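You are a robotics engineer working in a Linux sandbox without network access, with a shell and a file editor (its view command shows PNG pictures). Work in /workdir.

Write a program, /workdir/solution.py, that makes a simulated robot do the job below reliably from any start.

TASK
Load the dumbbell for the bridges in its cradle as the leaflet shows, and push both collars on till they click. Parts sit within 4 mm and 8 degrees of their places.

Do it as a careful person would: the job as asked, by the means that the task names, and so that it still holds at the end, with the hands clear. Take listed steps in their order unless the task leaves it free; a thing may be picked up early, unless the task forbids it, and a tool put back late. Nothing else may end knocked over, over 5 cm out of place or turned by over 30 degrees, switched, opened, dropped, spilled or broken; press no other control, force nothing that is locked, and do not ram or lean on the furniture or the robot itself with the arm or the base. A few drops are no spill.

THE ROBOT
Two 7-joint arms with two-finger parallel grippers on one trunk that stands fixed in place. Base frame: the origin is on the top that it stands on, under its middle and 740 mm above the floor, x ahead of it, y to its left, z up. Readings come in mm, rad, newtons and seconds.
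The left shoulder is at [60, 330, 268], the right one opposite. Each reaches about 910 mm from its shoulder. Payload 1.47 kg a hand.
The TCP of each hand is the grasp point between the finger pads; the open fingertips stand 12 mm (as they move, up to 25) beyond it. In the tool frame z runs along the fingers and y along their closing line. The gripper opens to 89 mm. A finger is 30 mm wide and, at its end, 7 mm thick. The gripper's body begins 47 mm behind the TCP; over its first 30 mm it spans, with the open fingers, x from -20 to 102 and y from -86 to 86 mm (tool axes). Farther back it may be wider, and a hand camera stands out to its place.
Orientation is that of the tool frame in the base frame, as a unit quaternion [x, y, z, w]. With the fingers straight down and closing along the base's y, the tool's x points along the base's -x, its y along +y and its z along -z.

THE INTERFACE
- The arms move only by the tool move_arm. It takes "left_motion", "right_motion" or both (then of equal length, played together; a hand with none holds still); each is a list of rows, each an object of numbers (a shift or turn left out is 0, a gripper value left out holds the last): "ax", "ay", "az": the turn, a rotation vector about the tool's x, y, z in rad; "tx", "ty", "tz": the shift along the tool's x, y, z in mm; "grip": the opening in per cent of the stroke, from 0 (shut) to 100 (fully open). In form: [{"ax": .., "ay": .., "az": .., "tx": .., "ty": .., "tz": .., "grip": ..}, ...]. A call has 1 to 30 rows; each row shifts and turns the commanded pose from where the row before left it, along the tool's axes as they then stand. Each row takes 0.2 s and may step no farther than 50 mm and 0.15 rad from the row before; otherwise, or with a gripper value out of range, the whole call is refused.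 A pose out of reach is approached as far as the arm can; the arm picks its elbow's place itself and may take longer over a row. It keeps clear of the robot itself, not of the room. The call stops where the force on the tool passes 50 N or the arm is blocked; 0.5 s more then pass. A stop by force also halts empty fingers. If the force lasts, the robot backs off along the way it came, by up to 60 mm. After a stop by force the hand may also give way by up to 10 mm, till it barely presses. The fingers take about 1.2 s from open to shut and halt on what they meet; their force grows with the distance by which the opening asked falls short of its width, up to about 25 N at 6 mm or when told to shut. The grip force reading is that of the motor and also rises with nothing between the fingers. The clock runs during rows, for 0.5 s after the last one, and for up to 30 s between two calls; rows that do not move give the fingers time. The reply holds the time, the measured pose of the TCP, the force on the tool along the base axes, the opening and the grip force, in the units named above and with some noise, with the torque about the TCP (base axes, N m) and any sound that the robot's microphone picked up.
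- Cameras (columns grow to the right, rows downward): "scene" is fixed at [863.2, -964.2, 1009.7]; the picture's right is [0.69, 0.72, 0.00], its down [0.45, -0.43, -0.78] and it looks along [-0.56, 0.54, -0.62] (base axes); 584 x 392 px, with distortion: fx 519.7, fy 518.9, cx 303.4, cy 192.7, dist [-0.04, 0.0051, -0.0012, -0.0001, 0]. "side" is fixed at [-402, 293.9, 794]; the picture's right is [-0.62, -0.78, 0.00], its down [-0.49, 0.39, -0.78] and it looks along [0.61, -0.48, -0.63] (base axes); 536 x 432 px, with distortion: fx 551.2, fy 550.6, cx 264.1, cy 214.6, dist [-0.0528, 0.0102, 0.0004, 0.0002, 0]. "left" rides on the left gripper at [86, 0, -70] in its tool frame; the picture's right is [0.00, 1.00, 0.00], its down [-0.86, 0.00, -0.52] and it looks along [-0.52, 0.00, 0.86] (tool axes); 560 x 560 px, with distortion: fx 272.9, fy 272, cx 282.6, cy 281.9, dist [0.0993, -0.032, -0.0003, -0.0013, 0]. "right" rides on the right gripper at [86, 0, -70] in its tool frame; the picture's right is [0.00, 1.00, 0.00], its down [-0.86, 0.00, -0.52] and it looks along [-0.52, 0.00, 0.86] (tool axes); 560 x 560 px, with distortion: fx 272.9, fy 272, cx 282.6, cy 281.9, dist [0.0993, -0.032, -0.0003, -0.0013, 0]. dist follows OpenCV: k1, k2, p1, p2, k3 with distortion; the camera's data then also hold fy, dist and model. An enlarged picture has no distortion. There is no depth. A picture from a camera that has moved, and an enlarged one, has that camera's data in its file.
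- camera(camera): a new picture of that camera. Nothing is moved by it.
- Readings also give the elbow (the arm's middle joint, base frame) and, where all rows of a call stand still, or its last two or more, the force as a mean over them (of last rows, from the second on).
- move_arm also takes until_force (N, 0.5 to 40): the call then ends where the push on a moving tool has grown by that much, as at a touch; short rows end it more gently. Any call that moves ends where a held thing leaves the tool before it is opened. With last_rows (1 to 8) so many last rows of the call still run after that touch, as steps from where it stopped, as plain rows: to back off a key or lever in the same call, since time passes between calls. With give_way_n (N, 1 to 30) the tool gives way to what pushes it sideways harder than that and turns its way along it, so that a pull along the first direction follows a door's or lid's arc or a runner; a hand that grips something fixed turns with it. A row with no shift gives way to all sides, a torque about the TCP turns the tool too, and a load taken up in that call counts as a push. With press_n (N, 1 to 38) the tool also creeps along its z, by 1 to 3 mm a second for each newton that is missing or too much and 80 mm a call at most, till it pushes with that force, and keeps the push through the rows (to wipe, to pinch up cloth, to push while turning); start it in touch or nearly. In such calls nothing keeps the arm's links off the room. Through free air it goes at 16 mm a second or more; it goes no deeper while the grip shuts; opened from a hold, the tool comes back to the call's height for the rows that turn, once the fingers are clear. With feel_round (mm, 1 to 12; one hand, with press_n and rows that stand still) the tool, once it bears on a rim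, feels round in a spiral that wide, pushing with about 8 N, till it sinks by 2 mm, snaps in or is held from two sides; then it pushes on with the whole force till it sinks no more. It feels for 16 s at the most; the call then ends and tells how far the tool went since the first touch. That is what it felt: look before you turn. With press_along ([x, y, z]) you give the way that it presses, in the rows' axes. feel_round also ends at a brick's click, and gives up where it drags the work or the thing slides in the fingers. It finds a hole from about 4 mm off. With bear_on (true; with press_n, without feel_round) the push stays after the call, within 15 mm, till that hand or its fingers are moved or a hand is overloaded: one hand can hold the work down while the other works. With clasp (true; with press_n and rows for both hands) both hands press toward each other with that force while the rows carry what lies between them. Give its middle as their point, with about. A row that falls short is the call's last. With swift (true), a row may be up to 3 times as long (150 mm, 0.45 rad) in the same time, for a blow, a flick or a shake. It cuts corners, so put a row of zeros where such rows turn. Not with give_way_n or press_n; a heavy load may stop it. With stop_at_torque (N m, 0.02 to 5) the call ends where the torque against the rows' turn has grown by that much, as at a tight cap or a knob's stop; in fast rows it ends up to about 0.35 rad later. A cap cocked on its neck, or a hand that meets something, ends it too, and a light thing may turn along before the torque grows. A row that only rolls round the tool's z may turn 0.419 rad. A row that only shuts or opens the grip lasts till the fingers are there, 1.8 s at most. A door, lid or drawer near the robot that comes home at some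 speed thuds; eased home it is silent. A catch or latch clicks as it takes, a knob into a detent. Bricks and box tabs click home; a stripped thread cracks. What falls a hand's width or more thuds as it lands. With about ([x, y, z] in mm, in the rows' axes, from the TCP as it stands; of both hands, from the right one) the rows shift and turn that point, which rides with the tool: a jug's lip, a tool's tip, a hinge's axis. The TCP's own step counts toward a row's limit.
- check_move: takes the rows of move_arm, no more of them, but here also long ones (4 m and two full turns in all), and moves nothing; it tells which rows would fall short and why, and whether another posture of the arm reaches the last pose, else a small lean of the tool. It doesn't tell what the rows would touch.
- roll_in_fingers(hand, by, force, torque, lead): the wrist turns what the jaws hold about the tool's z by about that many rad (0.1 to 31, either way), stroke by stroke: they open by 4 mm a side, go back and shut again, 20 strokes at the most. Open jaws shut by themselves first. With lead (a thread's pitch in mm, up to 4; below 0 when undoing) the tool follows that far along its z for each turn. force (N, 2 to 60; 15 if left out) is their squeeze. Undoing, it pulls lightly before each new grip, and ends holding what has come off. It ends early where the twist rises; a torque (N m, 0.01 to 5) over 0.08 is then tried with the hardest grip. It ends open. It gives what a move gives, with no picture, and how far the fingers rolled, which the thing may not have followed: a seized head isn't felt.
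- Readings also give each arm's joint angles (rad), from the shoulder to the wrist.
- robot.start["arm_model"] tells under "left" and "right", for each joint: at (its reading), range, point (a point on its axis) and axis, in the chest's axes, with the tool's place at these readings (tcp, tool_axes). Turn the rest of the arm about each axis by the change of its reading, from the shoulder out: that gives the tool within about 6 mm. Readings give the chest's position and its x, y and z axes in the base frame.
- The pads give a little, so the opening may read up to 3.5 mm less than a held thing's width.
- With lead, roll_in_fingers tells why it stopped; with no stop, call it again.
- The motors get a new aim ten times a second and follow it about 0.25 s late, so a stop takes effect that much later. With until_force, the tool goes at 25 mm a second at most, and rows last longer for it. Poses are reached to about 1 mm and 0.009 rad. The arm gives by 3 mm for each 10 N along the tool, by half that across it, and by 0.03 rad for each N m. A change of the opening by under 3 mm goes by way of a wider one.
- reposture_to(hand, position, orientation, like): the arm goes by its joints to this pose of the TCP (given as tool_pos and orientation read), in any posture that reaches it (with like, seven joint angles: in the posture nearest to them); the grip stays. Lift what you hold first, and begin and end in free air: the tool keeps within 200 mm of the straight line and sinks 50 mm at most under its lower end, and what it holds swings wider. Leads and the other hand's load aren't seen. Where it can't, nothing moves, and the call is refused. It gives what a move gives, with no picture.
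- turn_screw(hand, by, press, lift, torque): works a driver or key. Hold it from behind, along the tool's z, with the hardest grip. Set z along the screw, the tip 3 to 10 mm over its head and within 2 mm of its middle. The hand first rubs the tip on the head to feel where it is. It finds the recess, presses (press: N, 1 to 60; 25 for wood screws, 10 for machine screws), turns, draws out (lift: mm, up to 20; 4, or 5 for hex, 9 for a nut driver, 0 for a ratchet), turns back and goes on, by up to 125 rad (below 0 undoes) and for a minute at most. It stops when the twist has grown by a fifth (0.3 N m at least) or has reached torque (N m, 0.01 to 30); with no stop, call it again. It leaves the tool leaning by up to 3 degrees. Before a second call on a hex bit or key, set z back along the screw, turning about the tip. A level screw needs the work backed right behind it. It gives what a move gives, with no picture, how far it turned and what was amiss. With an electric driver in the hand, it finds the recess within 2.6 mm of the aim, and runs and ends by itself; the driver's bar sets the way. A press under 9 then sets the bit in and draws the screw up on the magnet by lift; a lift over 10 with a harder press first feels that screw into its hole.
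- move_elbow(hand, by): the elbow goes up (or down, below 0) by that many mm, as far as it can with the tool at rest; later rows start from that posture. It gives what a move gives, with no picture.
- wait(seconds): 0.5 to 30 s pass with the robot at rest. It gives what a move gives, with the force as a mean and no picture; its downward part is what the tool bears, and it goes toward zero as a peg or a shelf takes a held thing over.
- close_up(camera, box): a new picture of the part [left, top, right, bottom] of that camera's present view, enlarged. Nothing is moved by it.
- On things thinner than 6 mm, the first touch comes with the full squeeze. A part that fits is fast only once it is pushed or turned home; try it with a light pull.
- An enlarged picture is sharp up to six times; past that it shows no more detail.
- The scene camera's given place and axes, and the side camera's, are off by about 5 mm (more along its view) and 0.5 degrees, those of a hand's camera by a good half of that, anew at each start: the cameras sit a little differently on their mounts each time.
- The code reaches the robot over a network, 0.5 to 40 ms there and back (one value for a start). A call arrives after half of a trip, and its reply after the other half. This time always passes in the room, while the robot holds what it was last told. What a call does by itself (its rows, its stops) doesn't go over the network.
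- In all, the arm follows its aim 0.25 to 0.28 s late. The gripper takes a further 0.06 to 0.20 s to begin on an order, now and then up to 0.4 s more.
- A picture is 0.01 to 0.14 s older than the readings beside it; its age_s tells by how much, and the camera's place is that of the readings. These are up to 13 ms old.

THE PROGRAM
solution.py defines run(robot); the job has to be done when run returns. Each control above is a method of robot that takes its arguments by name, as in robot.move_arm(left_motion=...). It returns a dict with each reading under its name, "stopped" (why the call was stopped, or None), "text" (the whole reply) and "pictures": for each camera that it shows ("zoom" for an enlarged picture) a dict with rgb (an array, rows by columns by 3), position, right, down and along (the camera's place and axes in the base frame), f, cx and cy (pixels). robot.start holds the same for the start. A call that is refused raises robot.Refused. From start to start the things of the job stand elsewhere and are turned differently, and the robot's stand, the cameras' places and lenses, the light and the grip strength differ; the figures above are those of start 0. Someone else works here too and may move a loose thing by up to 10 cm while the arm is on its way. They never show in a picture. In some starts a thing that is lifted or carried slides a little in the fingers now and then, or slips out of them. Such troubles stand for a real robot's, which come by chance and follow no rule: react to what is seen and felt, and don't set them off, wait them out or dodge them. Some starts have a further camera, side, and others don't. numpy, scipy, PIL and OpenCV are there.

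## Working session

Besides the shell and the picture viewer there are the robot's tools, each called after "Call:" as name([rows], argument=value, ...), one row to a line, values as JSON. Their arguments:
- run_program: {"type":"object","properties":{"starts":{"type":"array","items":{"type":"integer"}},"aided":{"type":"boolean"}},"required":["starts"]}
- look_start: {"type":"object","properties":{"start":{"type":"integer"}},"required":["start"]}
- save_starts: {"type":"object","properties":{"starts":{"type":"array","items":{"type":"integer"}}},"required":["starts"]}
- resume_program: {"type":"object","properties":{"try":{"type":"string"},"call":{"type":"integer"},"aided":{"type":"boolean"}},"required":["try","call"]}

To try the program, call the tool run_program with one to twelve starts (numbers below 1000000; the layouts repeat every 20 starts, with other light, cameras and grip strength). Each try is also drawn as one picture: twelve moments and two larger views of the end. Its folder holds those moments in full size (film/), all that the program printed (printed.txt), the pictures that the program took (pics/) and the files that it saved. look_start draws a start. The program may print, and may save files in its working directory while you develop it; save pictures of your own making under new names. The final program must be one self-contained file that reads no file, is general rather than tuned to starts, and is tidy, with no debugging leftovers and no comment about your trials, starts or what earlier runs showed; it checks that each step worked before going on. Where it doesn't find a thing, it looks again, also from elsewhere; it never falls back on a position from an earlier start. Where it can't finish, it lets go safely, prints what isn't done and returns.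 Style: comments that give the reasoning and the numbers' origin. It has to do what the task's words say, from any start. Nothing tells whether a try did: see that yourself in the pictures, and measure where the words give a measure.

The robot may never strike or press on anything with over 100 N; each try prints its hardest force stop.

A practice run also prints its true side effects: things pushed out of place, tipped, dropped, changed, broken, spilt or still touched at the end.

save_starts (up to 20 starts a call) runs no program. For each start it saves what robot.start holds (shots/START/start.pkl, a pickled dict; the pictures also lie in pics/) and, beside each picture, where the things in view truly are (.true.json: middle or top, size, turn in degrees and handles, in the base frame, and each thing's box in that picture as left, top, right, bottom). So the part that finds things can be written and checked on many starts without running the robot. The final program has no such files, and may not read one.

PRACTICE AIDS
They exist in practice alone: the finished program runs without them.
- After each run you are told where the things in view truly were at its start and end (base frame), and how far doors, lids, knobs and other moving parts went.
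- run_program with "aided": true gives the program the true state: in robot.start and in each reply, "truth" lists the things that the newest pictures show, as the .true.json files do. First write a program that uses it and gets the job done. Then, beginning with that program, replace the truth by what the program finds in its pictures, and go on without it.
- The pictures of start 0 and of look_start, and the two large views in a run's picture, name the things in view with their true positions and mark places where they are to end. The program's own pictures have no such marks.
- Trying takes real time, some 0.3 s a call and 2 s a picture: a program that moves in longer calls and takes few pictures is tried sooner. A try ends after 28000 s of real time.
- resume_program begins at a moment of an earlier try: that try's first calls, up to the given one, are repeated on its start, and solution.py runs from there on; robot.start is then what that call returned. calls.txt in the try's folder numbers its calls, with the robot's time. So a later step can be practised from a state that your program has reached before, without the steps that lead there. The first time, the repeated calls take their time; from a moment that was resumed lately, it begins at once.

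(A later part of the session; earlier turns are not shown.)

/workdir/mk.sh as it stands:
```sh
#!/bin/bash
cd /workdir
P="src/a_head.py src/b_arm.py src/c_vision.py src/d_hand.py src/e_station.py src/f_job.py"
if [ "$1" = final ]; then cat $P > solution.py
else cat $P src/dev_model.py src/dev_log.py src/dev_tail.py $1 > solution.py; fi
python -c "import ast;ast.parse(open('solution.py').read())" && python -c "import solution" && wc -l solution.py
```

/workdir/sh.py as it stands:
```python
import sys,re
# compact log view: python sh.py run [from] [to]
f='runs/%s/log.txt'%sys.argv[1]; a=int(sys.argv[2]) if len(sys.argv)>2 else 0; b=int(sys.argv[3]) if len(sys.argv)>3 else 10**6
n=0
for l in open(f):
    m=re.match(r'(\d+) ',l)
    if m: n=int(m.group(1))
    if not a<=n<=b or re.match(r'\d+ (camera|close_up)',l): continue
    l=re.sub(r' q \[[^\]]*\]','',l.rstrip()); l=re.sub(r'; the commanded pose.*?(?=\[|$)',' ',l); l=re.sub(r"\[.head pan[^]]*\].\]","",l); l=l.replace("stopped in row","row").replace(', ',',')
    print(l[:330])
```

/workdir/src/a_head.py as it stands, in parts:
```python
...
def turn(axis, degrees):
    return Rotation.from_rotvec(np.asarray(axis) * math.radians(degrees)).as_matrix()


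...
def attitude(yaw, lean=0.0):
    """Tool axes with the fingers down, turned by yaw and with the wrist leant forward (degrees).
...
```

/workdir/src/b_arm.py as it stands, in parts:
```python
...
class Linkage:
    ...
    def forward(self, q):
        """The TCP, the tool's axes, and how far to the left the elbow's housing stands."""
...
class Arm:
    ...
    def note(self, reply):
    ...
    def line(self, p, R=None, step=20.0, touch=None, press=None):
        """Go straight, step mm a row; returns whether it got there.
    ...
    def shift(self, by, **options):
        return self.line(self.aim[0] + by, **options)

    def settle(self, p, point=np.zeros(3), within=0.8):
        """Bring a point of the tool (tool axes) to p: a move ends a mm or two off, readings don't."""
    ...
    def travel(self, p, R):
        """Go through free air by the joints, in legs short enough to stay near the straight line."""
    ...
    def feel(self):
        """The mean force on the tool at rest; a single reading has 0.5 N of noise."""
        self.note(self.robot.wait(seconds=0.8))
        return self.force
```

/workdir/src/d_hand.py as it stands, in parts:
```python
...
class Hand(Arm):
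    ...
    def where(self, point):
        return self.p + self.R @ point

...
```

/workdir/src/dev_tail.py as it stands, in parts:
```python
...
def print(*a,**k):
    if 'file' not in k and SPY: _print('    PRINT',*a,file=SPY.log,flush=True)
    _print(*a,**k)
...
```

```bash
cd /workdir && python sh.py 030_start3 60 135 | cut -c1-260
```

```text
60 90s wait l [125.3,-150.6,111.7] F [0.0,0.0,-7.8] M [0.0,-0.01,0.04] w 29.5 W233
    BARHELD [-0.22  0.    8.2 ] [-0.72  0.    8.2 ] [ 123.88 -149.87  103.63] [[124.0,-151.0,104.0]]
      changed [('dumbbell',126,-149,68,-143,83)]
62 93s move l [127.0,-149.5,76.9] F [1.1,-1.0,-7.0] M [0.15,-0.01,0.05] w 29.5 W217 row 10 (left hand): UNTIL 
63 94s wait l [127.0,-149.5,77.0] F [2.6,-1.2,-6.8] M [0.2,-0.01,0.03] w 29.5 W217
64 96s move l [125.7,-149.7,77.2] F [-0.7,0.1,-0.5] M [0.0,0.02,-0.01] w 42.0 W217
      changed [('dumbbell',126,-149,67,-152,84)]
65 98s move l [144.9,-151.3,186.3] F [-0.3,0.1,0.6] M [0.03,0.0,-0.03] w 42.0 W262
66 99s repo l [196.7,-67.1,210.1] F [0.5,-0.5,-0.3] M [0.01,-0.02,0.03] w 42.0 W340
67 101s repo l [247.9,16.9,234.9] F [-0.3,0.2,0.2] M [0.05,0.01,0.01] w 42.0 W368
68 102s repo l [299.5,99.9,259.9] F [0.5,0.2,-0.1] M [-0.01,0.0,0.01] w 42.0 W344
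69 104s move l [299.9,100.2,259.7] F [-1.4,-0.8,0.2] M [0.01,0.02,0.02] w 29.9 W344
70 105s repo l [282.1,63.7,215.0] F [-0.2,0.2,-0.1] M [0.04,-0.01,-0.01] w 29.9 W356
71 106s repo l [263.9,29.1,169.8] F [0.0,-0.2,-0.4] M [-0.02,-0.02,-0.01] w 29.9 W373
72 108s wait l [264.1,29.1,170.2] F [0.4,-0.2,0.3] M [0.01,0.0,-0.01] w 29.9 W373
    FIT confirm v13 [248.25  36.23  53.16] moved [0.04 7.47 0.16] axis [-0.  1.  0.] share 0.93 [('large',[248.0,36.0,53.0],180.0,90)]
74 109s repo l [264.2,36.6,170.0] F [0.6,-0.7,0.9] M [-0.01,0.05,-0.04] w 29.9 W373
75 110s wait l [264.3,36.4,170.2] F [0.2,0.0,0.4] M [0.01,0.02,0.01] w 29.9 W373
    FIT confirm v14 [247.97  36.27  52.87] moved [-0.28  0.04 -0.29] axis [-0.  1.  0.] share 1.00 [('large',[248.0,36.0,53.0],180.0,90)]
77 111s move l [256.8,34.4,135.6] F [0.2,0.3,0.0] M [-0.01,-0.01,-0.01] w 29.9 W364
78 112s move l [256.5,36.9,135.5] F [0.0,-0.3,0.3] M [-0.02,0.03,-0.01] w 29.9 W365
79 114s move l [248.1,37.1,96.2] F [0.5,-0.3,-0.6] M [-0.05,-0.01,-0.02] w 29.9 W352
      changed [('large',248,37,53,-166,89)]
80 116s move l [248.1,36.9,96.2] F [-1.2,-1.1,0.4] M [-0.06,0.0,-0.04] w 11.2 W352
      changed [('large',249,37,89,-168,89)]
81 118s move l [249.1,37.4,133.0] F [0.2,0.0,-5.4] M [-0.01,-0.01,-0.01] w 11.2 W366
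      changed [('large',248,37,90,-169,89)]
82 120s wait l [248.8,37.6,133.3] F [0.3,-0.5,-4.0] M [0.0,-0.01,0.02] w 11.2 W366
    FIT part_in_hand v15 [249.02  37.75  90.43] moved [0.35 0.15 0.46] axis [ 0. -1.  0.] share 0.91 [('large',[248.0,37.0,90.0],-169.0,89)]
    FIT part_in_hand v15 [248.96  37.75  90.41] moved [ 9.88  0.15 16.8 ] axis [ 0. -1.  0.] share 0.82 [('large',[248.0,37.0,90.0],-169.0,89)]
      changed [('large',240,-5,89,-169,89)]
84 122s move l [240.2,-5.5,132.6] F [-0.4,0.2,-5.3] M [0.01,-0.01,-0.03] w 11.2 W344
      changed [('large',125,-6,61,-176,89)]
85 127s move l [130.8,-5.5,104.5] F [0.5,0.3,-4.7] M [-0.02,-0.05,0.01] w 11.2 W337
      changed [('dumbbell',126,-149,66,-153,85),('large',126,-6,61,-176,89)]
86 129s wait l [131.1,-5.7,104.7] F [-0.3,0.7,-4.8] M [0.0,-0.01,-0.02] w 11.2 W337
    FIT part_in_hand v16 [126.35  -5.41  62.16] moved [0.   0.38 0.53] axis [-0. -1.  0.] share 0.92 [('large',[126.0,-6.0,61.0],-176.0,89)]
    FIT part_in_hand v16 [126.33  -5.41  62.14] moved [11.27  0.4  15.76] axis [-0. -1.  0.] share 0.89 [('large',[126.0,-6.0,61.0],-176.0,89)]
      changed [('large',125,-8,61,-175,89)]
88 130s move l [130.0,-7.7,104.3] F [-0.5,-0.4,-4.7] M [0.01,-0.01,0.01] w 11.2 W335
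89 131s wait l [130.0,-7.5,104.2] F [-0.8,0.3,-5.4] M [0.02,-0.03,-0.02] w 11.2 W336
      changed [('large',124,-10,61,171,91)]
90 132s move l [129.2,-11.2,104.1] F [-0.3,0.6,-5.5] M [0.14,-0.02,-0.05] w 11.2 W331 row 5 (left hand): UNTIL 
      changed [('large',124,-10,62,172,91)]
91 134s wait l [128.9,-10.6,105.1] F [0.3,3.3,-7.2] M [0.21,-0.06,0.03] w 11.2 W332
      changed [('large',123,-11,59,169,92)]
92 135s move l [128.2,-12.1,103.2] F [-0.2,1.4,-6.2] M [0.11,-0.05,0.0] w 11.2 W330 row 4 (left hand): UNTIL 
      changed [('large',124,-11,59,172,91)]
93 136s wait l [128.6,-11.3,103.1] F [-1.1,3.5,-5.1] M [0.22,0.02,-0.07] w 11.2 W331
      changed [('large',123,-11,59,169,92)]
94 137s move l [128.3,-11.9,103.1] F [1.1,2.2,-5.7] M [0.1,-0.05,-0.03] w 11.2 W330 row 4 (left hand): UNTIL 
95 139s wait l [128.5,-11.5,102.6] F [-1.1,3.5,-6.6] M [0.19,-0.01,-0.04] w 11.2 W331
      changed [('dumbbell',125,-149,66,-153,86),('large',124,-61,60,176,91)]
96 143s move l [128.7,-61.4,104.6] F [1.7,0.1,-9.0] M [0.02,-0.12,-0.03] w 11.2 W299
97 144s wait l [128.9,-61.3,104.5] F [-0.2,0.1,-8.7] M [-0.04,-0.1,0.02] w 11.2 W299
      changed [('dumbbell',126,-149,66,-150,86),('large',125,-63,58,-151,86)]
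98 145s move l [129.1,-61.4,105.9] F [-0.1,-0.1,-1.2] M [0.01,0.01,-0.02] w 18.8 W300
99 146s move l [147.7,-60.4,162.0] F [0.3,-0.1,-1.6] M [0.04,0.01,-0.02] w 18.8 W325
100 148s repo l [157.5,-47.1,156.3] F [0.7,-1.1,0.8] M [-0.01,0.04,0.0] w 18.8 W332
101 150s repo l [166.4,-33.1,151.6] F [-0.2,-0.3,-0.3] M [0.02,0.03,0.05] w 18.8 W334
102 151s move l [166.4,-33.1,151.5] F [-0.6,0.3,-0.2] M [-0.01,0.02,0.02] w 31.9 W334
103 152s move l [147.1,-35.3,110.1] F [0.1,0.2,0.1] M [-0.03,0.01,0.0] w 31.9 W314
104 153s move l [147.9,-32.5,110.1] F [-0.3,0.2,-0.1] M [0.01,-0.02,-0.01] w 31.9 W316
105 154s move l [147.9,-32.8,110.3] F [0.3,0.1,-0.5] M [-0.03,-0.01,0.0] w 31.9 W316
106 154s move l [146.7,-33.2,111.1] F [-0.5,-0.6,-0.9] M [0.02,-0.01,-0.02] w 31.9 W316
107 156s move l [130.6,-34.0,74.1] F [-0.2,-0.3,-0.1] M [0.0,0.02,-0.03] w 31.9 W293
      changed [('large',125,-77,60,173,91)]
108 159s move l [129.8,-55.6,75.0] F [-0.1,1.1,0.0] M [-0.02,-0.01,-0.03] w 31.9 W278 row 12 (left hand): UNTIL 
      changed [('large',125,-76,60,171,91)]
109 160s move l [130.3,-55.7,75.0] F [-0.9,4.3,1.1] M [-0.05,0.02,0.0] w 31.9 W278
      changed [('large',125,-77,60,171,91)]
110 161s move l [130.3,-55.8,74.9] F [-0.9,8.9,2.5] M [-0.16,0.01,0.0] w 31.9 W278
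111 162s move l [130.3,-55.8,74.9] F [-1.1,11.8,4.8] M [-0.21,-0.04,-0.01] w 31.9 W278
112 162s move l [130.3,-55.8,74.9] F [-1.1,14.4,5.1] M [-0.23,0.08,0.01] w 31.9 W278
113 163s move l [130.3,-55.9,74.9] F [0.5,16.9,6.9] M [-0.25,0.02,0.02] w 31.9 W278
114 164s move l [130.3,-55.9,74.9] F [0.7,19.7,8.7] M [-0.28,0.05,0.02] w 31.9 W278
115 164s move l [130.3,-56.1,74.8] F [1.6,21.2,7.7] M [-0.32,0.07,0.01] w 31.9 W278
116 165s move l [130.3,-56.2,74.8] F [0.6,24.6,10.6] M [-0.41,0.06,0.0] w 31.9 W277
117 166s move l [130.5,-55.8,74.5] F [0.1,5.5,3.0] M [-0.13,0.02,0.04] w 31.9 W278
      changed [('large',125,-77,59,-170,86)]
118 168s move l [169.4,-57.9,156.0] F [0.2,0.5,0.5] M [0.0,-0.01,0.0] w 31.9 W317
119 170s repo l [234.5,21.4,207.8] F [-1.2,0.4,0.2] M [0.04,0.03,0.02] w 31.9 W374
      changed [('dumbbell',126,-149,65,-156,86)]
120 172s repo l [299.8,99.9,259.6] F [-0.7,-0.7,-0.5] M [-0.02,0.0,-0.02] w 31.9 W344
121 174s move r [296.9,-396.1,259.6] F [0.4,-0.1,0.5] M [-0.07,-0.03,0.04] w 30.3 W344
122 175s repo r [265.5,-329.5,170.4] F [0.4,-0.1,-0.1] M [-0.02,0.02,0.02] w 30.3 W344
123 176s wait r [265.2,-329.4,170.4] F [0.0,0.1,0.9] M [0.0,0.01,-0.03] w 30.3 W344
    FIT confirm v17 [ 247.82 -336.15   52.8 ] moved [-1.43 -6.79 -0.2 ] axis [0. 1. 0.] share 1.00 [('large',[247.0,-336.0,53.0],180.0,90)]
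125 177s repo r [263.3,-335.6,170.1] F [-0.2,0.2,0.3] M [-0.01,0.04,0.01] w 30.3 W344
      changed [('large',126,-77,59,-170,86)]
126 179s wait r [263.4,-336.8,170.3] F [-0.4,-0.4,0.4] M [0.0,-0.03,0.0] w 30.3 W344
    FIT confirm v18 [ 247.57 -336.13   52.59] moved [-0.25  0.02 -0.2 ] axis [0. 1. 0.] share 1.00 [('large',[247.0,-336.0,53.0],180.0,90)]
128 180s move r [255.9,-336.5,136.2] F [0.1,-0.6,-0.1] M [0.01,0.01,0.0] w 30.3 W344
129 182s move r [247.8,-336.1,96.3] F [-0.4,-0.7,0.0] M [-0.01,-0.03,-0.01] w 30.3 W344
130 183s move r [247.9,-336.1,96.3] F [-0.4,0.6,0.3] M [0.0,0.0,-0.01] w 10.9 W344
      changed [('large',247,-336,88,-178,90)]
131 186s move r [247.5,-336.2,131.1] F [0.1,-0.4,-4.5] M [-0.02,-0.02,-0.01] w 10.9 W344
132 187s wait r [247.4,-336.2,130.9] F [-0.2,0.3,-5.6] M [0.01,0.01,0.02] w 10.9 W344
    FIT part_in_hand v19 [ 247.24 -336.21   87.5 ] moved [0.17 0.08 0.3 ] axis [ 0. -1.  0.] share 0.87 [('large',[247.0,-336.0,88.0],-178.0,90)]
    FIT part_in_hand v19 [ 247.24 -336.21   87.49] moved [ 7.8   0.11 17.08] axis [ 0. -1.  0.] share 0.84 [('large',[247.0,-336.0,88.0],-178.0,90)]
      changed [('large',238,-297,88,-178,90)]
134 190s move r [238.8,-297.0,131.9] F [-0.4,0.7,-4.6] M [0.0,-0.01,0.03] w 10.9 W344
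      changed [('large',126,-76,59,-171,86),('large',178,-293,77,178,90)]
135 194s move r [181.0,-292.9,119.8] F [1.6,-0.1,-5.8] M [0.02,-0.11,-0.04] w 10.9 W344 row 16 (right hand): UNTIL 
    PRINT the right large plate at 70 mm: the way was blocked
      changed [('large',245,-297,89,10,90)]
```

View /workdir/runs/030_start3/film.png

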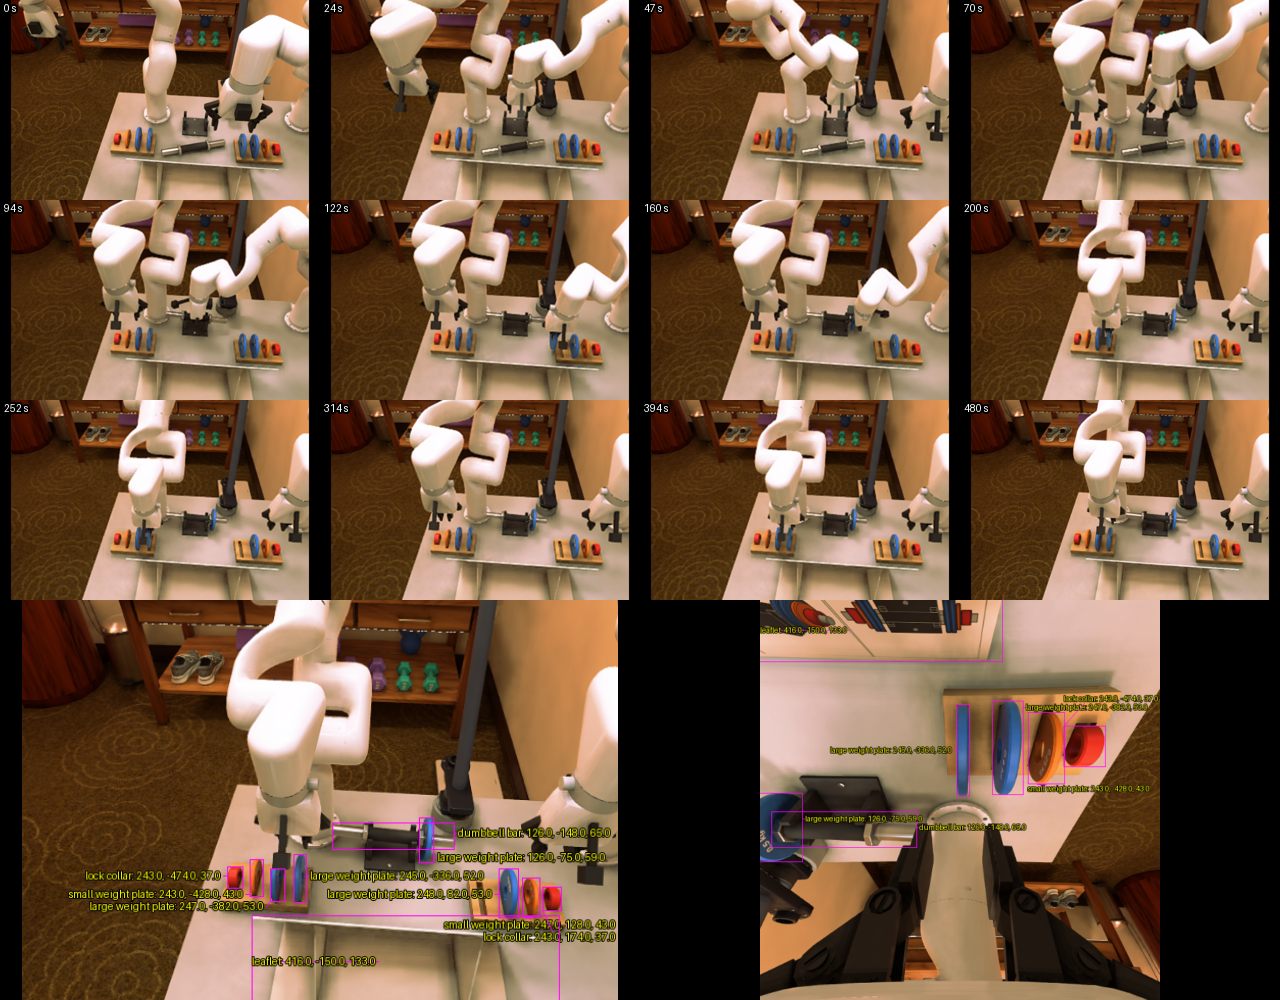

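```bash
cd /workdir && python sh.py 030_start3 48 64 | cut -c1-220; python sh.py 030_start3 135 175 | cut -c1-220; ls runs | grep start3; ls runs/030_start3/pics | head -40
```

```text
48 70s repo l [243.8,-152.5,239.5] F [-1.2,0.2,-0.4] M [-0.04,0.0,-0.01] w 52.2 W270
      changed [('leaflet',671,-150,133,90,0)]
49 71s repo l [248.4,-154.2,150.1] F [0.7,0.8,0.0] M [-0.01,0.02,0.02] w 52.2 W247
50 73s wait l [248.6,-154.3,150.5] F [-0.9,-0.5,0.0] M [0.0,-0.01,-0.02] w 52.2 W247
    FIT find_bar v10 [ 248.11 -155.66   20.5 ] moved [-0.57 -1.35  0.  ] axis [-0.27  0.96  0.  ] share 0.86 [('dumbbell',[248.0,-156.0,20.0],-164.0,90)]
52 74s move l [248.2,-155.6,104.3] F [-0.5,-0.6,-0.3] M [-0.04,-0.01,-0.03] w 52.2 W229
53 75s move l [248.6,-155.1,69.4] F [0.2,-0.8,0.4] M [0.01,-0.01,-0.02] w 52.2 W215
54 77s move l [247.8,-155.8,28.8] F [0.6,-0.4,0.0] M [0.02,0.05,0.03] w 52.2 W196
55 78s move l [248.0,-155.9,28.7] F [0.0,-0.2,0.6] M [-0.05,-0.03,-0.02] w 29.5 W196
56 80s wait l [247.9,-155.8,28.7] F [0.6,0.2,1.7] M [0.03,0.0,-0.04] w 29.5 W196
    BARHELD [-0.22 -0.    8.2 ] [-0.22  0.    8.2 ] [ 247.82 -155.61   20.5 ] [[248.0,-156.0,20.0]]
      changed [('dumbbell',248,-155,104,-85,90)]
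58 84s move l [247.8,-155.6,112.7] F [-0.2,-0.3,-6.4] M [-0.01,0.01,-0.03] w 29.5 W234
      changed [('dumbbell',124,-151,104,179,90)]
59 89s move l [124.9,-150.8,111.8] F [-0.6,-0.5,-6.9] M [0.0,-0.03,0.01] w 29.5 W233
60 90s wait l [125.3,-150.6,111.7] F [0.0,0.0,-7.8] M [0.0,-0.01,0.04] w 29.5 W233
    BARHELD [-0.22  0.    8.2 ] [-0.72  0.    8.2 ] [ 123.88 -149.87  103.63] [[124.0,-151.0,104.0]]
      changed [('dumbbell',126,-149,68,-143,83)]
62 93s move l [127.0,-149.5,76.9] F [1.1,-1.0,-7.0] M [0.15,-0.01,0.05] w 29.5 W217 row 10 (left hand): UNTIL 
63 94s wait l [127.0,-149.5,77.0] F [2.6,-1.2,-6.8] M [0.2,-0.01,0.03] w 29.5 W217
64 96s move l [125.7,-149.7,77.2] F [-0.7,0.1,-0.5] M [0.0,0.02,-0.01] w 42.0 W217
      changed [('dumbbell',126,-149,67,-152,84)]
135 194s move r [181.0,-292.9,119.8] F [1.6,-0.1,-5.8] M [0.02,-0.11,-0.04] w 10.9 W344 row 16 (right hand): UNTIL 
    PRINT the right large plate at 70 mm: the way was blocked
      changed [('large',245,-297,89,10,90)]
136 197s move r [239.3,-297.5,131.9] F [-0.5,0.0,-4.4] M [-0.01,0.05,-0.02] w 10.9 W344
      changed [('large',252,-335,88,10,90)]
137 199s move r [246.9,-335.1,130.6] F [-0.2,0.0,-4.1] M [0.04,0.05,0.02] w 10.9 W344
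      changed [('large',254,-336,88,10,90)]
138 200s move r [248.5,-336.0,130.6] F [-0.7,0.3,-4.6] M [-0.02,0.03,0.01] w 10.9 W344
      changed [('large',252,-336,88,9,90)]
139 200s move r [246.5,-336.0,130.7] F [0.8,-0.1,-4.6] M [0.0,0.02,0.02] w 10.9 W344
      changed [('large',253,-336,88,9,90)]
140 201s move r [247.3,-335.6,131.1] F [-0.3,0.0,-5.4] M [0.02,0.06,0.05] w 10.9 W344
      changed [('large',253,-336,60,7,90)]
141 203s move r [247.3,-336.3,102.9] F [0.1,0.4,-4.9] M [-0.01,0.02,0.01] w 10.9 W344 row 7 (right hand): UNTIL 
      changed [('large',245,-336,53,0,90)]
142 204s move r [247.5,-336.3,103.1] F [-0.1,-0.3,0.1] M [0.0,0.02,-0.01] w 20.7 W344
143 206s move r [267.5,-338.4,190.5] F [-0.1,-0.2,0.2] M [0.02,0.02,0.04] w 20.7 W344
144 207s repo r [299.5,-400.9,259.6] F [0.9,-0.8,0.6] M [0.0,-0.01,0.0] w 20.7 W344
145 208s wait r [299.1,-400.4,260.6] F [-0.1,-1.1,0.8] M [0.0,0.01,0.0] w 20.7 W344
147 211s repo r [233.8,-357.4,199.8] F [0.0,-0.9,0.0] M [-0.03,0.01,0.01] w 20.7 W344
148 212s wait r [233.9,-357.5,200.0] F [-1.5,0.6,-1.0] M [-0.01,0.02,0.02] w 20.7 W344
150 215s repo r [268.6,-321.9,199.5] F [0.3,-0.2,-0.3] M [0.0,-0.03,0.0] w 20.7 W344
151 216s wait r [268.8,-321.6,200.0] F [0.6,-0.4,-0.1] M [0.0,0.01,0.04] w 20.7 W344
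153 219s repo r [233.8,-286.8,200.0] F [0.3,-0.2,-0.9] M [0.0,0.0,0.0] w 20.7 W344
154 220s wait r [233.9,-286.9,200.1] F [0.9,0.9,0.4] M [-0.01,-0.01,0.01] w 20.7 W344
    FIT locate v23 [ 245.1  -336.51   52.08] moved [-0.97  0.38 -0.92] axis [-0.  1. -0.] share 0.76 [('large',[245.0,-336.0,53.0],0.0,90)]
156 227s move r [233.9,-286.9,200.0] F [-0.3,-0.5,-0.3] M [0.01,0.0,0.03] w 29.8 W344
157 229s repo r [261.1,-336.4,169.4] F [-0.5,0.3,0.0] M [-0.01,0.0,0.0] w 29.8 W344
158 230s wait r [261.0,-336.3,169.5] F [0.0,0.3,-0.9] M [-0.01,-0.01,0.0] w 29.8 W344
    FIT confirm v24 [ 245.65 -335.97   52.52] moved [0.54 0.54 0.44] axis [ 0.  1. -0.] share 1.00 [('large',[245.0,-336.0,53.0],0.0,90)]
160 231s move r [253.5,-337.1,137.1] F [0.0,0.6,0.1] M [0.0,0.02,0.01] w 29.8 W344
161 232s move r [253.4,-335.8,135.9] F [-0.3,0.9,-0.1] M [0.02,0.03,0.04] w 29.8 W344
162 234s move r [246.8,-336.2,95.1] F [0.1,-0.2,-0.4] M [-0.03,0.0,-0.01] w 29.8 W344
163 236s move r [246.4,-336.2,95.2] F [0.6,0.3,-0.3] M [-0.03,0.0,-0.01] w 10.8 W344
      changed [('large',245,-335,90,-1,89)]
164 239s move r [246.2,-334.7,132.0] F [-0.4,-0.7,-4.3] M [0.03,0.02,0.0] w 10.8 W344
      changed [('large',245,-335,89,-1,89)]
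165 240s wait r [246.1,-334.7,131.9] F [0.3,0.1,-4.7] M [0.01,0.0,-0.01] w 10.8 W344
    FIT part_in_hand v25 [ 245.9  -334.57   89.58] moved [0.56 0.12 0.37] axis [ 0. -1. -0.] share 0.85 [('large',[245.0,-335.0,89.0],-1.0,89)]
    FIT part_in_hand v25 [ 245.93 -334.57   89.6 ] moved [ 8.25  0.13 17.15] axis [ 0. -1. -0.] share 0.85 [('large',[245.0,-335.0,89.0],-1.0,89)]
      changed [('large',239,-296,88,-1,89)]
167 242s move r [239.6,-295.8,130.1] F [-0.5,0.0,-5.6] M [-0.01,-0.03,0.03] w 10.8 W344
      changed [('large',180,-294,76,-1,90)]
168 246s move r [182.5,-293.4,117.5] F [0.1,0.3,-4.5] M [0.0,0.02,0.02] w 10.8 W344 row 16 (right hand): UNTIL 
    PRINT the right large plate at 70 mm: the way was blocked
      changed [('large',246,-296,89,0,90)]
169 249s move r [239.7,-295.5,130.1] F [0.9,0.1,-5.2] M [0.03,0.01,0.01] w 10.8 W344
      changed [('large',253,-335,91,0,90)]
170 251s move r [247.1,-335.4,132.2] F [0.7,0.5,-5.0] M [0.0,0.05,0.03] w 10.8 W344
171 252s move r [247.0,-335.3,132.2] F [-0.5,-0.9,-4.3] M [0.01,0.02,-0.02] w 10.8 W344
      changed [('large',252,-334,90,0,90)]
172 253s move r [245.6,-334.3,131.9] F [0.7,-0.3,-4.4] M [-0.02,0.03,0.01] w 10.8 W344
      changed [('large',252,-336,59,-1,89)]
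173 255s move r [246.1,-335.4,100.2] F [-0.9,-0.7,-2.0] M [0.0,0.09,0.02] w 10.8 W344 row 8 (right hand): UNTIL 
      changed [('large',247,-336,53,0,90)]
174 256s move r [246.4,-335.3,100.4] F [-0.4,-0.8,-0.3] M [-0.02,0.01,0.02] w 20.9 W344
175 258s move r [265.7,-334.6,189.5] F [-0.1,0.1,-0.8] M [0.03,-0.03,-0.02] w 20.9 W344
005_start3
009_start3
011_start3
012_start3
013_start3
013_start33
030_start3
000_left.json
000_left.png
000_right.json
000_right.png
000_scene.json
000_scene.png
000_side.json
000_side.png
011_zoom.json
011_zoom.png
017_zoom.json
017_zoom.png
021_zoom.json
021_zoom.png
025_zoom.json
025_zoom.png
036_zoom.json
036_zoom.png
040_zoom.json
040_zoom.png
044_zoom.json
044_zoom.png
048_zoom.json
048_zoom.png
051_zoom.json
051_zoom.png
058_zoom.json
058_zoom.png
063_zoom.json
063_zoom.png
070_zoom.json
070_zoom.png
076_zoom.json
076_zoom.png
091_zoom.json
091_zoom.png
094_zoom.json
094_zoom.png
102_zoom.json
102_zoom.png
```

```bash
cd /workdir && sed -n 56,64p runs/030_start3/calls.txt; cat > tmp/b1.py <<'E'
def body(job,spy):
    h=job.left; ped=np.array([60,-330,0.]); held=np.array([-0.7,0,8.2])
    def probe(a,zs):
        d=turn(Z,a)@X; R=turn(Z,a-90)@attitude(90)
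        h.line(ped+d*(131+110)+120*Z-R@held,R,step=8)
        for z in zs:
            h.line(ped+d*(131+100)+z*Z-R@held,step=8)
            ok=h.shift(-d*58,step=3,touch=3); h.feel()
            c=h.where(held); print('az',a,'z %.1f'%c[2],'tip radius %.1f'%((c-ped)@d-131),'free' if ok else 'touch',h.force, 'q1r %.2f'%job.right.q[0])
            h.line(ped+d*(131+100)+z*Z-R@held,step=8)
        h.line(ped+d*(131+110)+120*Z-R@held,step=8)
    probe(38,[120,100,85,72,61,48,35,24])
    probe(50,[120,100,85])
    probe(25,[100,85,61,40])
    job.right.travel([100,-650,300],attitude(180)); 
    probe(38,[100,61,35])
E
python res.py 030_start3 tmp/b1.py
```

```text
56 79.6 s wait
57 79.6 s close_up
58 83.6 s move_arm
59 89.1 s move_arm
60 90.4 s wait
61 90.5 s close_up
62 93.1 s move_arm
63 94.4 s wait
64 95.6 s move_arm
1225 solution.py
[124.48174571788617, -149.96470992084164, 0.0]
```

Call:
resume_program(try="030_start3", call=60, aided=true)

```text
start 3: the program ran to its end; ended at 227 s after 86 calls; force stops 0; side effects: bell bar is still touched; picture: runs/031_start3/film.png
truly, at the start (base frame, mm): dumbbell bar middle [248.0, -156.0, 20.0], turned -164.0 degrees; large weight plate middle [248.0, 36.0, 53.0], turned 180.0 degrees; large weight plate middle [248.0, 82.0, 53.0], turned 180.0 degrees; small weight plate middle [247.0, 128.0, 43.0], turned 180.0 degrees; large weight plate middle [247.0, -336.0, 53.0], turned 180.0 degrees; large weight plate middle [247.0, -382.0, 53.0], turned 180.0 degrees; small weight plate middle [243.0, -428.0, 43.0], turned 0.0 degrees; lock collar middle [243.0, 174.0, 37.0], turned 180.0 degrees; lock collar middle [243.0, -474.0, 37.0], turned 0.0 degrees; leaflet middle [416.0, -150.0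, 133.0], turned -90.0 degrees; leaflet middle [671.0, -150.0, 133.0], turned 90.0 degrees
truly, at the end (base frame, mm): dumbbell bar middle [253.0, -178.0, 119.0], turned -12.0 degrees; large weight plate middle [248.0, 36.0, 53.0], turned 180.0 degrees; large weight plate middle [248.0, 82.0, 53.0], turned 180.0 degrees; small weight plate middle [247.0, 128.0, 43.0], turned 180.0 degrees; large weight plate middle [247.0, -336.0, 53.0], turned 180.0 degrees; large weight plate middle [247.0, -382.0, 53.0], turned 180.0 degrees; small weight plate middle [243.0, -428.0, 43.0], turned 0.0 degrees; lock collar middle [243.0, 174.0, 37.0], turned 180.0 degrees; lock collar middle [243.0, -474.0, 37.0], turned 0.0 degrees; leaflet middle [455.0, -149.0, 133.0], turned -90.0 degrees; leaflet middle [671.0, -150.0, 133.0], turned 90.0 degrees
az 38 z 120.1 tip radius 69.0 touch [ 0.9  0.7 -6.7] q1r -0.23
az 38 z 99.9 tip radius 77.4 touch [-0.8  0.5 -4.9] q1r -0.23
az 38 z 86.1 tip radius 81.5 touch [ 0.2  1.  -7.3] q1r -0.23
az 38 z 72.0 tip radius 81.3 touch [ 1.5  0.8 -7.9] q1r -0.23
az 38 z 60.8 tip radius 81.4 touch [ 0.5  0.2 -5.5] q1r -0.23
az 38 z 47.7 tip radius 81.1 touch [-0.2  0.6 -6.7] q1r -0.23
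az 38 z 34.6 tip radius 46.7 free [-0.1 -0.3 -6.9] q1r -0.23
az 38 z 27.7 tip radius 103.3 touch [-1.6 -0.1 -6.4] q1r -0.23
az 50 z 123.5 tip radius 66.8 touch [ 2.4  1.4 -7. ] q1r -0.23
az 50 z 100.6 tip radius 78.0 touch [ 0.6  0.9 -6.5] q1r -0.23
az 50 z 86.8 tip radius 100.7 touch [ 3.5 -2.2 -6. ] q1r -0.23
az 25 z 100.1 tip radius 82.5 touch [ 2.   1.1 -6.7] q1r -0.23
az 25 z 84.5 tip radius 83.0 touch [ 1.6 -0.5 -7.4] q1r -0.23
az 25 z 61.0 tip radius 82.3 touch [ 1.2  0.6 -6.4] q1r -0.23
az 25 z 41.7 tip radius 99.3 touch [-0.1  0.8 -6.7] q1r -0.23
az 38 z 100.7 tip radius 79.9 touch [ 0.4  0.8 -7.7] q1r -1.38
az 38 z 61.5 tip radius 79.6 touch [ 0.1  1.1 -6.4] q1r -1.38
az 38 z 35.2 tip radius 46.8 free [ 0.1 -0.4 -6.7] q1r -1.38
calls 83 maxW 254
```

```bash
cd /workdir && python sh.py 031_start3 1 42 | grep -v PRINT | cut -c1-200; grep -h "touched\|leant" runs/031_start3/log.txt | head -3 | cut -c1-300
```

```text
1 96s move l [250.6,-181.5,128.4] F [-0.7,-0.7,-7.0] M [0.02,0.0,0.02] w 29.8 W222
      changed [('dumbbell',241,-188,121,-9,90)]
2 96s move l [241.2,-187.8,128.9] F [-1.1,-0.3,-7.4] M [-0.01,0.0,0.0] w 29.8 W217
      changed [('dumbbell',218,-207,120,-58,90)]
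3 100s move l [217.3,-207.7,128.3] F [1.5,0.4,-6.3] M [0.02,0.01,-0.04] w 29.8 W202 row 13 (left hand): UNTIL 
4 101s wait l [217.3,-207.7,128.3] F [0.9,0.7,-6.7] M [0.0,0.01,-0.01] w 29.8 W202
      changed [('dumbbell',243,-187,121,-61,90),('leaflet',671,-150,133,90,0)]
5 102s move l [243.5,-187.1,129.6] F [1.3,-0.1,-7.1] M [0.0,0.01,-0.04] w 29.8 W218
      changed [('dumbbell',243,-189,101,-54,90)]
6 103s move l [242.6,-189.6,109.2] F [0.1,-0.9,-7.1] M [0.01,0.02,0.01] w 29.8 W210
      changed [('dumbbell',223,-201,99,-111,90)]
7 106s move l [223.1,-201.4,108.1] F [0.5,0.2,-6.2] M [-0.05,0.09,-0.05] w 29.8 W201 row 10 (left hand): UNTIL 
8 107s wait l [223.2,-201.5,108.1] F [-0.8,0.5,-4.9] M [-0.05,0.08,-0.05] w 29.8 W201
      changed [('dumbbell',243,-187,99,-95,90),('leaflet',671,-150,133,90,0)]
9 108s move l [243.1,-186.6,107.8] F [0.0,0.4,-7.8] M [0.0,0.0,-0.03] w 29.8 W212
      changed [('dumbbell',243,-187,84,-88,90)]
10 109s move l [243.3,-187.5,92.8] F [0.6,0.1,-6.6] M [-0.01,-0.02,-0.03] w 29.8 W207
      changed [('dumbbell',227,-200,85,-86,90)]
11 112s move l [226.6,-199.9,93.4] F [0.4,0.8,-6.5] M [0.02,-0.04,0.05] w 29.8 W197 row 10 (left hand): UNTIL 
      changed [('dumbbell',227,-199,86,-71,90)]
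12 113s wait l [226.8,-199.5,94.3] F [0.2,1.0,-7.3] M [0.05,-0.06,0.02] w 29.8 W197
      changed [('dumbbell',240,-188,85,-93,90),('leaflet',671,-150,133,90,0)]
13 114s move l [240.2,-188.0,93.5] F [-0.5,0.6,-6.5] M [-0.02,0.01,0.0] w 29.8 W207
      changed [('dumbbell',241,-188,72,-93,90)]
14 115s move l [240.6,-187.9,80.1] F [0.8,0.5,-6.7] M [0.01,-0.02,0.0] w 29.8 W202
      changed [('dumbbell',227,-200,72,-88,90)]
15 118s move l [226.6,-199.6,80.2] F [0.9,0.4,-6.9] M [0.01,0.01,0.05] w 29.8 W193 row 9 (left hand): UNTIL 
16 119s wait l [226.6,-199.6,80.2] F [1.5,0.8,-7.9] M [0.03,-0.02,0.0] w 29.8 W193
      changed [('dumbbell',241,-189,72,-98,90),('leaflet',671,-150,133,90,0)]
17 120s move l [241.1,-189.4,80.8] F [0.1,-0.6,-6.1] M [-0.02,0.01,-0.01] w 29.8 W201
      changed [('dumbbell',241,-190,60,7,92),('leaflet',417,-150,133,-90,0)]
18 121s move l [240.5,-189.9,68.9] F [-0.8,-0.4,-6.3] M [0.12,-0.11,0.08] w 29.8 W196
      changed [('dumbbell',227,-200,60,1,92)]
19 123s move l [227.1,-200.2,69.0] F [1.4,0.4,-6.7] M [-0.02,0.04,0.03] w 29.8 W189 row 9 (left hand): UNTIL 
20 124s wait l [227.1,-200.1,69.0] F [0.5,0.2,-5.5] M [-0.02,0.01,0.02] w 29.8 W189
      changed [('dumbbell',241,-188,61,2,92),('leaflet',671,-150,133,90,0)]
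21 126s move l [240.6,-188.2,69.2] F [-0.1,0.1,-5.9] M [0.02,0.03,0.06] w 29.8 W198
      changed [('dumbbell',242,-187,48,6,96),('leaflet',420,-150,133,-91,0)]
22 127s move l [242.3,-187.6,56.1] F [-2.2,0.8,-6.0] M [0.04,-0.13,0.13] w 29.8 W193
      changed [('dumbbell',227,-200,47,4,96)]
23 129s move l [226.7,-200.0,55.5] F [1.1,-0.2,-7.4] M [0.06,-0.07,-0.01] w 29.8 W184 row 9 (left hand): UNTIL 
24 130s wait l [226.7,-200.0,55.9] F [-0.2,0.6,-6.7] M [0.04,-0.06,0.03] w 29.8 W184
      changed [('dumbbell',241,-189,48,4,96),('leaflet',671,-150,133,90,0)]
25 131s move l [241.0,-188.7,56.9] F [-0.5,0.0,-7.7] M [-0.05,-0.05,0.02] w 29.8 W194
      changed [('dumbbell',241,-188,35,1,100),('leaflet',421,-150,133,-91,0)]
26 132s move l [241.5,-188.2,43.4] F [-0.7,1.0,-4.7] M [0.04,-0.12,0.08] w 29.8 W189
      changed [('dumbbell',200,-220,34,-2,99)]
27 137s move l [199.3,-220.7,43.0] F [0.6,0.0,-7.6] M [-0.03,-0.01,-0.03] w 28.9 W164
      changed [('dumbbell',199,-220,34,-3,99)]
28 138s wait l [199.1,-220.6,42.8] F [-0.1,-0.3,-6.9] M [0.01,-0.02,0.0] w 28.9 W163
      changed [('dumbbell',246,-185,34,-4,100),('leaflet',426,-149,133,-91,0),('leaflet',671,-150,133,90,0)]
29 140s move l [245.6,-185.2,43.0] F [-1.2,-0.2,-5.8] M [0.03,-0.03,0.03] w 28.9 W192
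      changed [('dumbbell',247,-185,28,-22,96),('leaflet',436,-150,133,-91,0)]
30 141s move l [246.7,-185.6,37.1] F [-0.9,2.6,2.9] M [-0.05,0.23,-0.01] w 28.9 W190
      changed [('dumbbell',245,-186,26,-31,94),('leaflet',437,-150,133,-92,0)]
31 142s move l [244.3,-186.4,34.9] F [-1.7,0.1,-6.3] M [0.01,-0.02,0.1] w 28.9 W188 row 3 (left hand): UNTIL 
      changed [('dumbbell',245,-187,27,-32,94)]
32 144s wait l [244.8,-187.0,35.9] F [-1.6,-0.1,-6.4] M [0.04,0.01,0.08] w 28.9 W189
      changed [('dumbbell',243,-188,28,-32,94)]
33 144s move l [242.6,-188.4,36.6] F [0.5,-0.7,-6.7] M [0.01,0.01,0.01] w 28.9 W188
      changed [('dumbbell',252,-183,123,-32,94)]
34 148s move l [251.5,-183.1,132.4] F [0.5,0.3,-6.7] M [0.0,0.0,0.01] w 28.9 W225
      changed [('dumbbell',217,-145,124,-21,94)]
35 149s move l [216.8,-145.5,132.6] F [-0.7,0.7,-7.0] M [0.0,-0.02,0.02] w 28.9 W253
      changed [('dumbbell',210,-154,123,-20,94)]
36 150s move l [210.1,-154.5,132.3] F [0.3,0.0,-6.8] M [0.04,-0.01,0.0] w 28.9 W246
      changed [('dumbbell',189,-180,123,-20,94)]
37 154s move l [188.4,-180.3,131.7] F [1.9,0.4,-7.5] M [0.0,0.0,0.15] w 28.9 W225 row 14 (left hand): UNTIL ['left hand out of reach,approached as far as the arm can: row 13 (row 13: the arm would mee
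      changed [('dumbbell',188,-180,123,-20,94)]
38 155s wait l [188.4,-180.3,131.7] F [2.4,1.4,-7.0] M [-0.02,-0.03,0.13] w 28.9 W225
      changed [('dumbbell',206,-154,121,-21,94)]
39 156s move l [206.1,-154.3,129.5] F [0.5,0.0,-6.9] M [0.02,-0.01,0.0] w 28.9 W246
      changed [('dumbbell',208,-153,101,-21,94)]
40 158s move l [207.6,-153.3,110.0] F [-0.3,0.3,-6.4] M [0.01,0.02,0.01] w 28.9 W239
      changed [('dumbbell',194,-170,100,-21,94)]
41 160s move l [194.0,-170.4,108.7] F [1.1,1.4,-6.6] M [-0.03,0.01,0.01] w 28.9 W225 row 9 (left hand): UNTIL 
42 161s wait l [194.0,-170.4,108.8] F [0.6,0.9,-6.5] M [-0.06,0.01,-0.01] w 28.9 W225
      changed [('dumbbell',208,-152,101,-21,94)]
```

View /workdir/runs/031_start3/film.png

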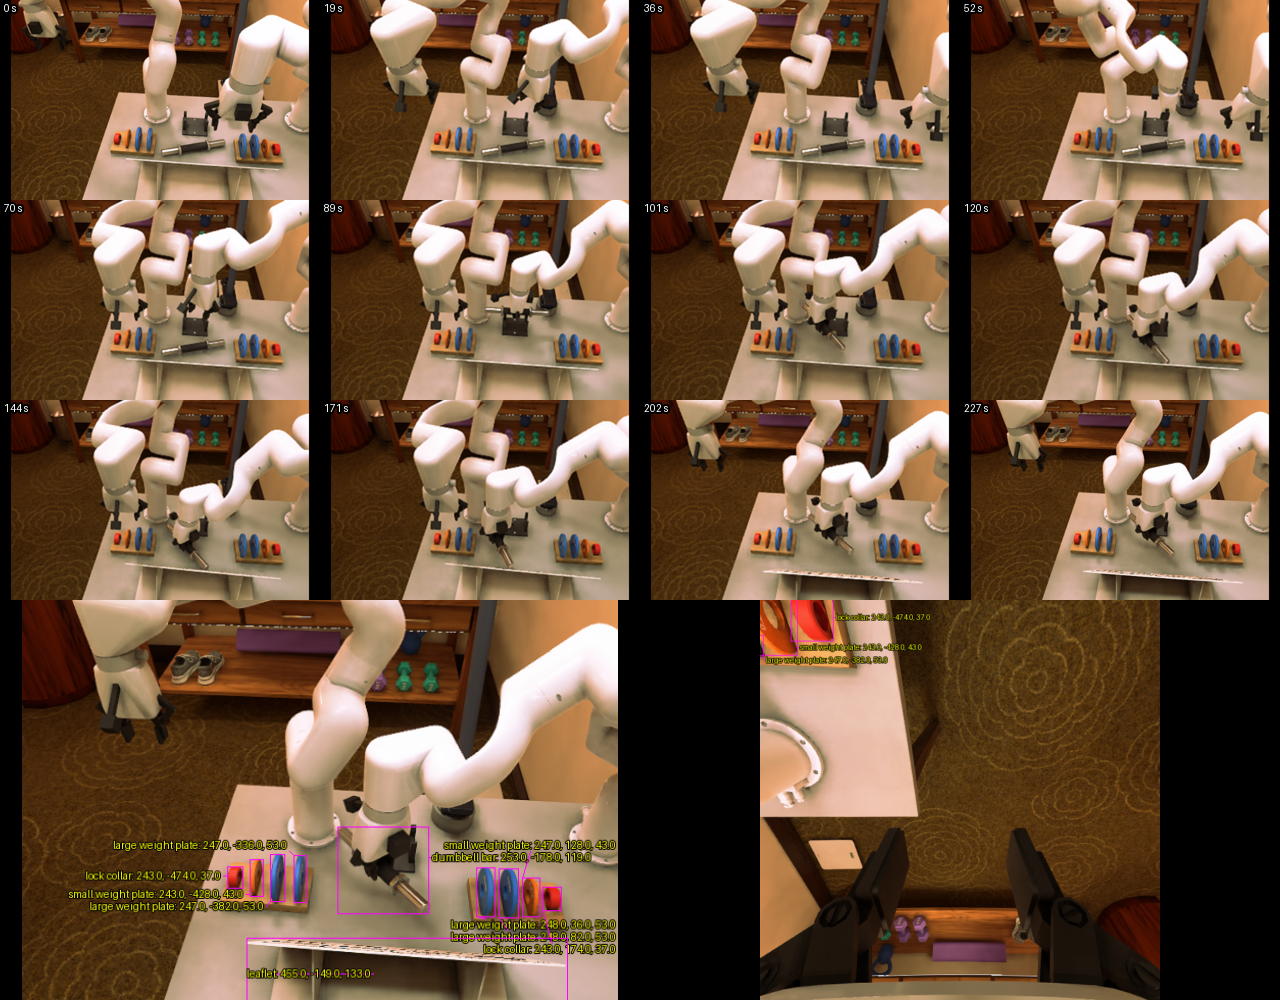

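```bash
cd /workdir && cat > tmp/b1.py <<'E'
def body(job,spy):
    h=job.left; r=job.right; ped=np.array([60,-330,0.]); held=np.array([-0.7,0,8.2])
    a=44; d=turn(Z,a)@X; R=turn(Z,a-90)@attitude(90)
    h.line(ped+d*(131+92)+120*Z-R@held,R,step=8)
    def probe(z):
        h.line(ped+d*(131+92)+z*Z-R@held,step=8); h.settle(ped+d*(131+92)+z*Z,held)
        ok=h.shift(-d*30,step=1,touch=3); h.feel()
        c=h.where(held); print('z %.1f'%c[2],'tip radius %.1f'%((c-ped)@d-131),'free' if ok else 'touch',h.force, 'q',r.q, [(t['centre'],t['tilt']) for t in spy.truth if 'bar' in t['name']])
        h.line(ped+d*(131+92)+z*Z-R@held,step=8)
    for q in ([-0.3,-0.5,0,1.7,0,1.9,0],[-1.2,-0.5,0,1.7,0,1.9,0],[-2.1,-0.5,0,1.7,0,1.9,0],[-2.95,-0.5,0,1.7,0,1.9,0],[-2.95,-0.5,1.4,1.7,0,1.9,0],[-1.5,-0.3,1.4,1.7,0,1.9,0],[0,-0.3,0,1.7,0,1.9,0],[1.3,0.1,-1.4,1.7,0,1.9,0],[2.6,0.3,-2.8,1.7,0,1.9,0]):
        q0=r.q.copy()
        for t in (0.25,0.5,0.75,1):
            qq=q0+(np.array(q)-q0)*t
            p,A,_=r.linkage.forward(qq)
            try: r.note(spy.reposture_to(hand='right',position=p.tolist(),orientation=Rotation.from_matrix(A).as_quat().tolist(),like=qq.tolist()))
            except spy.Refused as e: print('refused',qq)
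        probe(68)
E
python res.py 030_start3 tmp/b1.py
```

```text
1226 solution.py
[124.48174571788617, -149.96470992084164, 0.0]
```

Call:
resume_program(try="030_start3", call=60, aided=true)

```text
start 3: the program ran to its end; ended at 205 s after 89 calls; force stops 0; side effects: bell bar is still touched; picture: runs/032_start3/film.png
truly, at the start (base frame, mm): dumbbell bar middle [248.0, -156.0, 20.0], turned -164.0 degrees; large weight plate middle [248.0, 36.0, 53.0], turned 180.0 degrees; large weight plate middle [248.0, 82.0, 53.0], turned 180.0 degrees; small weight plate middle [247.0, 128.0, 43.0], turned 180.0 degrees; large weight plate middle [247.0, -336.0, 53.0], turned 180.0 degrees; large weight plate middle [247.0, -382.0, 53.0], turned 180.0 degrees; small weight plate middle [243.0, -428.0, 43.0], turned 0.0 degrees; lock collar middle [243.0, 174.0, 37.0], turned 180.0 degrees; lock collar middle [243.0, -474.0, 37.0], turned 0.0 degrees; leaflet middle [416.0, -150.0, 133.0], turned -90.0 degrees; leaflet middle [671.0, -150.0, 133.0], turned 90.0 degrees
truly, at the end (base frame, mm): dumbbell bar middle [219.0, -174.0, 68.0], turned -58.0 degrees; large weight plate middle [248.0, 36.0, 53.0], turned 180.0 degrees; large weight plate middle [248.0, 82.0, 53.0], turned 180.0 degrees; small weight plate middle [247.0, 128.0, 43.0], turned 180.0 degrees; large weight plate middle [247.0, -336.0, 53.0], turned 180.0 degrees; large weight plate middle [247.0, -382.0, 53.0], turned 180.0 degrees; small weight plate middle [243.0, -428.0, 43.0], turned 0.0 degrees; lock collar middle [243.0, 174.0, 37.0], turned 180.0 degrees; lock collar middle [243.0, -474.0, 37.0], turned 0.0 degrees; leaflet middle [416.0, -150.0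, 133.0], turned -90.0 degrees
z 69.1 tip radius 80.0 touch [ 0.2  1.  -7.4] q [-0.3 -0.5 -0.   1.7 -0.   1.9  0. ] [([212.0, -184.0, 69.0], 90)]
z 67.8 tip radius 80.2 touch [ 0.6  0.8 -6.3] q [-1.16 -0.5  -0.03  1.7  -0.01  1.9   0.02] [([212.0, -184.0, 68.0], 90)]
z 67.6 tip radius 80.0 touch [-0.4  0.3 -6.5] q [-2.02 -0.5  -0.05  1.7  -0.02  1.9   0.03] [([212.0, -184.0, 68.0], 90)]
z 68.6 tip radius 80.2 touch [ 0.8  0.8 -5.7] q [-2.84 -0.5  -0.07  1.7  -0.03  1.9   0.04] [([212.0, -184.0, 68.0], 90)]
z 68.6 tip radius 80.2 touch [ 1.2  1.  -5.3] q [-2.94 -0.47  1.41  1.7  -0.03  1.9   0.03] [([211.0, -183.0, 69.0], 90)]
z 66.8 tip radius 80.0 touch [ 0.8  1.2 -6.8] q [-1.5  -0.32  1.39  1.7   0.01  1.9  -0.01] [([211.0, -184.0, 66.0], 90)]
z 68.2 tip radius 80.0 touch [-0.2  0.3 -6.6] q [-0.   -0.3   0.    1.7   0.    1.9  -0.01] [([211.0, -183.0, 68.0], 90)]
z 67.8 tip radius 80.1 touch [ 0.8  1.1 -6.1] q [ 1.24  0.08 -1.32  1.7  -0.01  1.9   0.02] [([211.0, -183.0, 67.0], 90)]
z 69.1 tip radius 80.0 touch [ 0.4  0.3 -6.6] q [ 2.44  0.32 -2.68  1.7   0.04  1.9  -0.04] [([211.0, -184.0, 69.0], 90)]
calls 86 maxW 227
```

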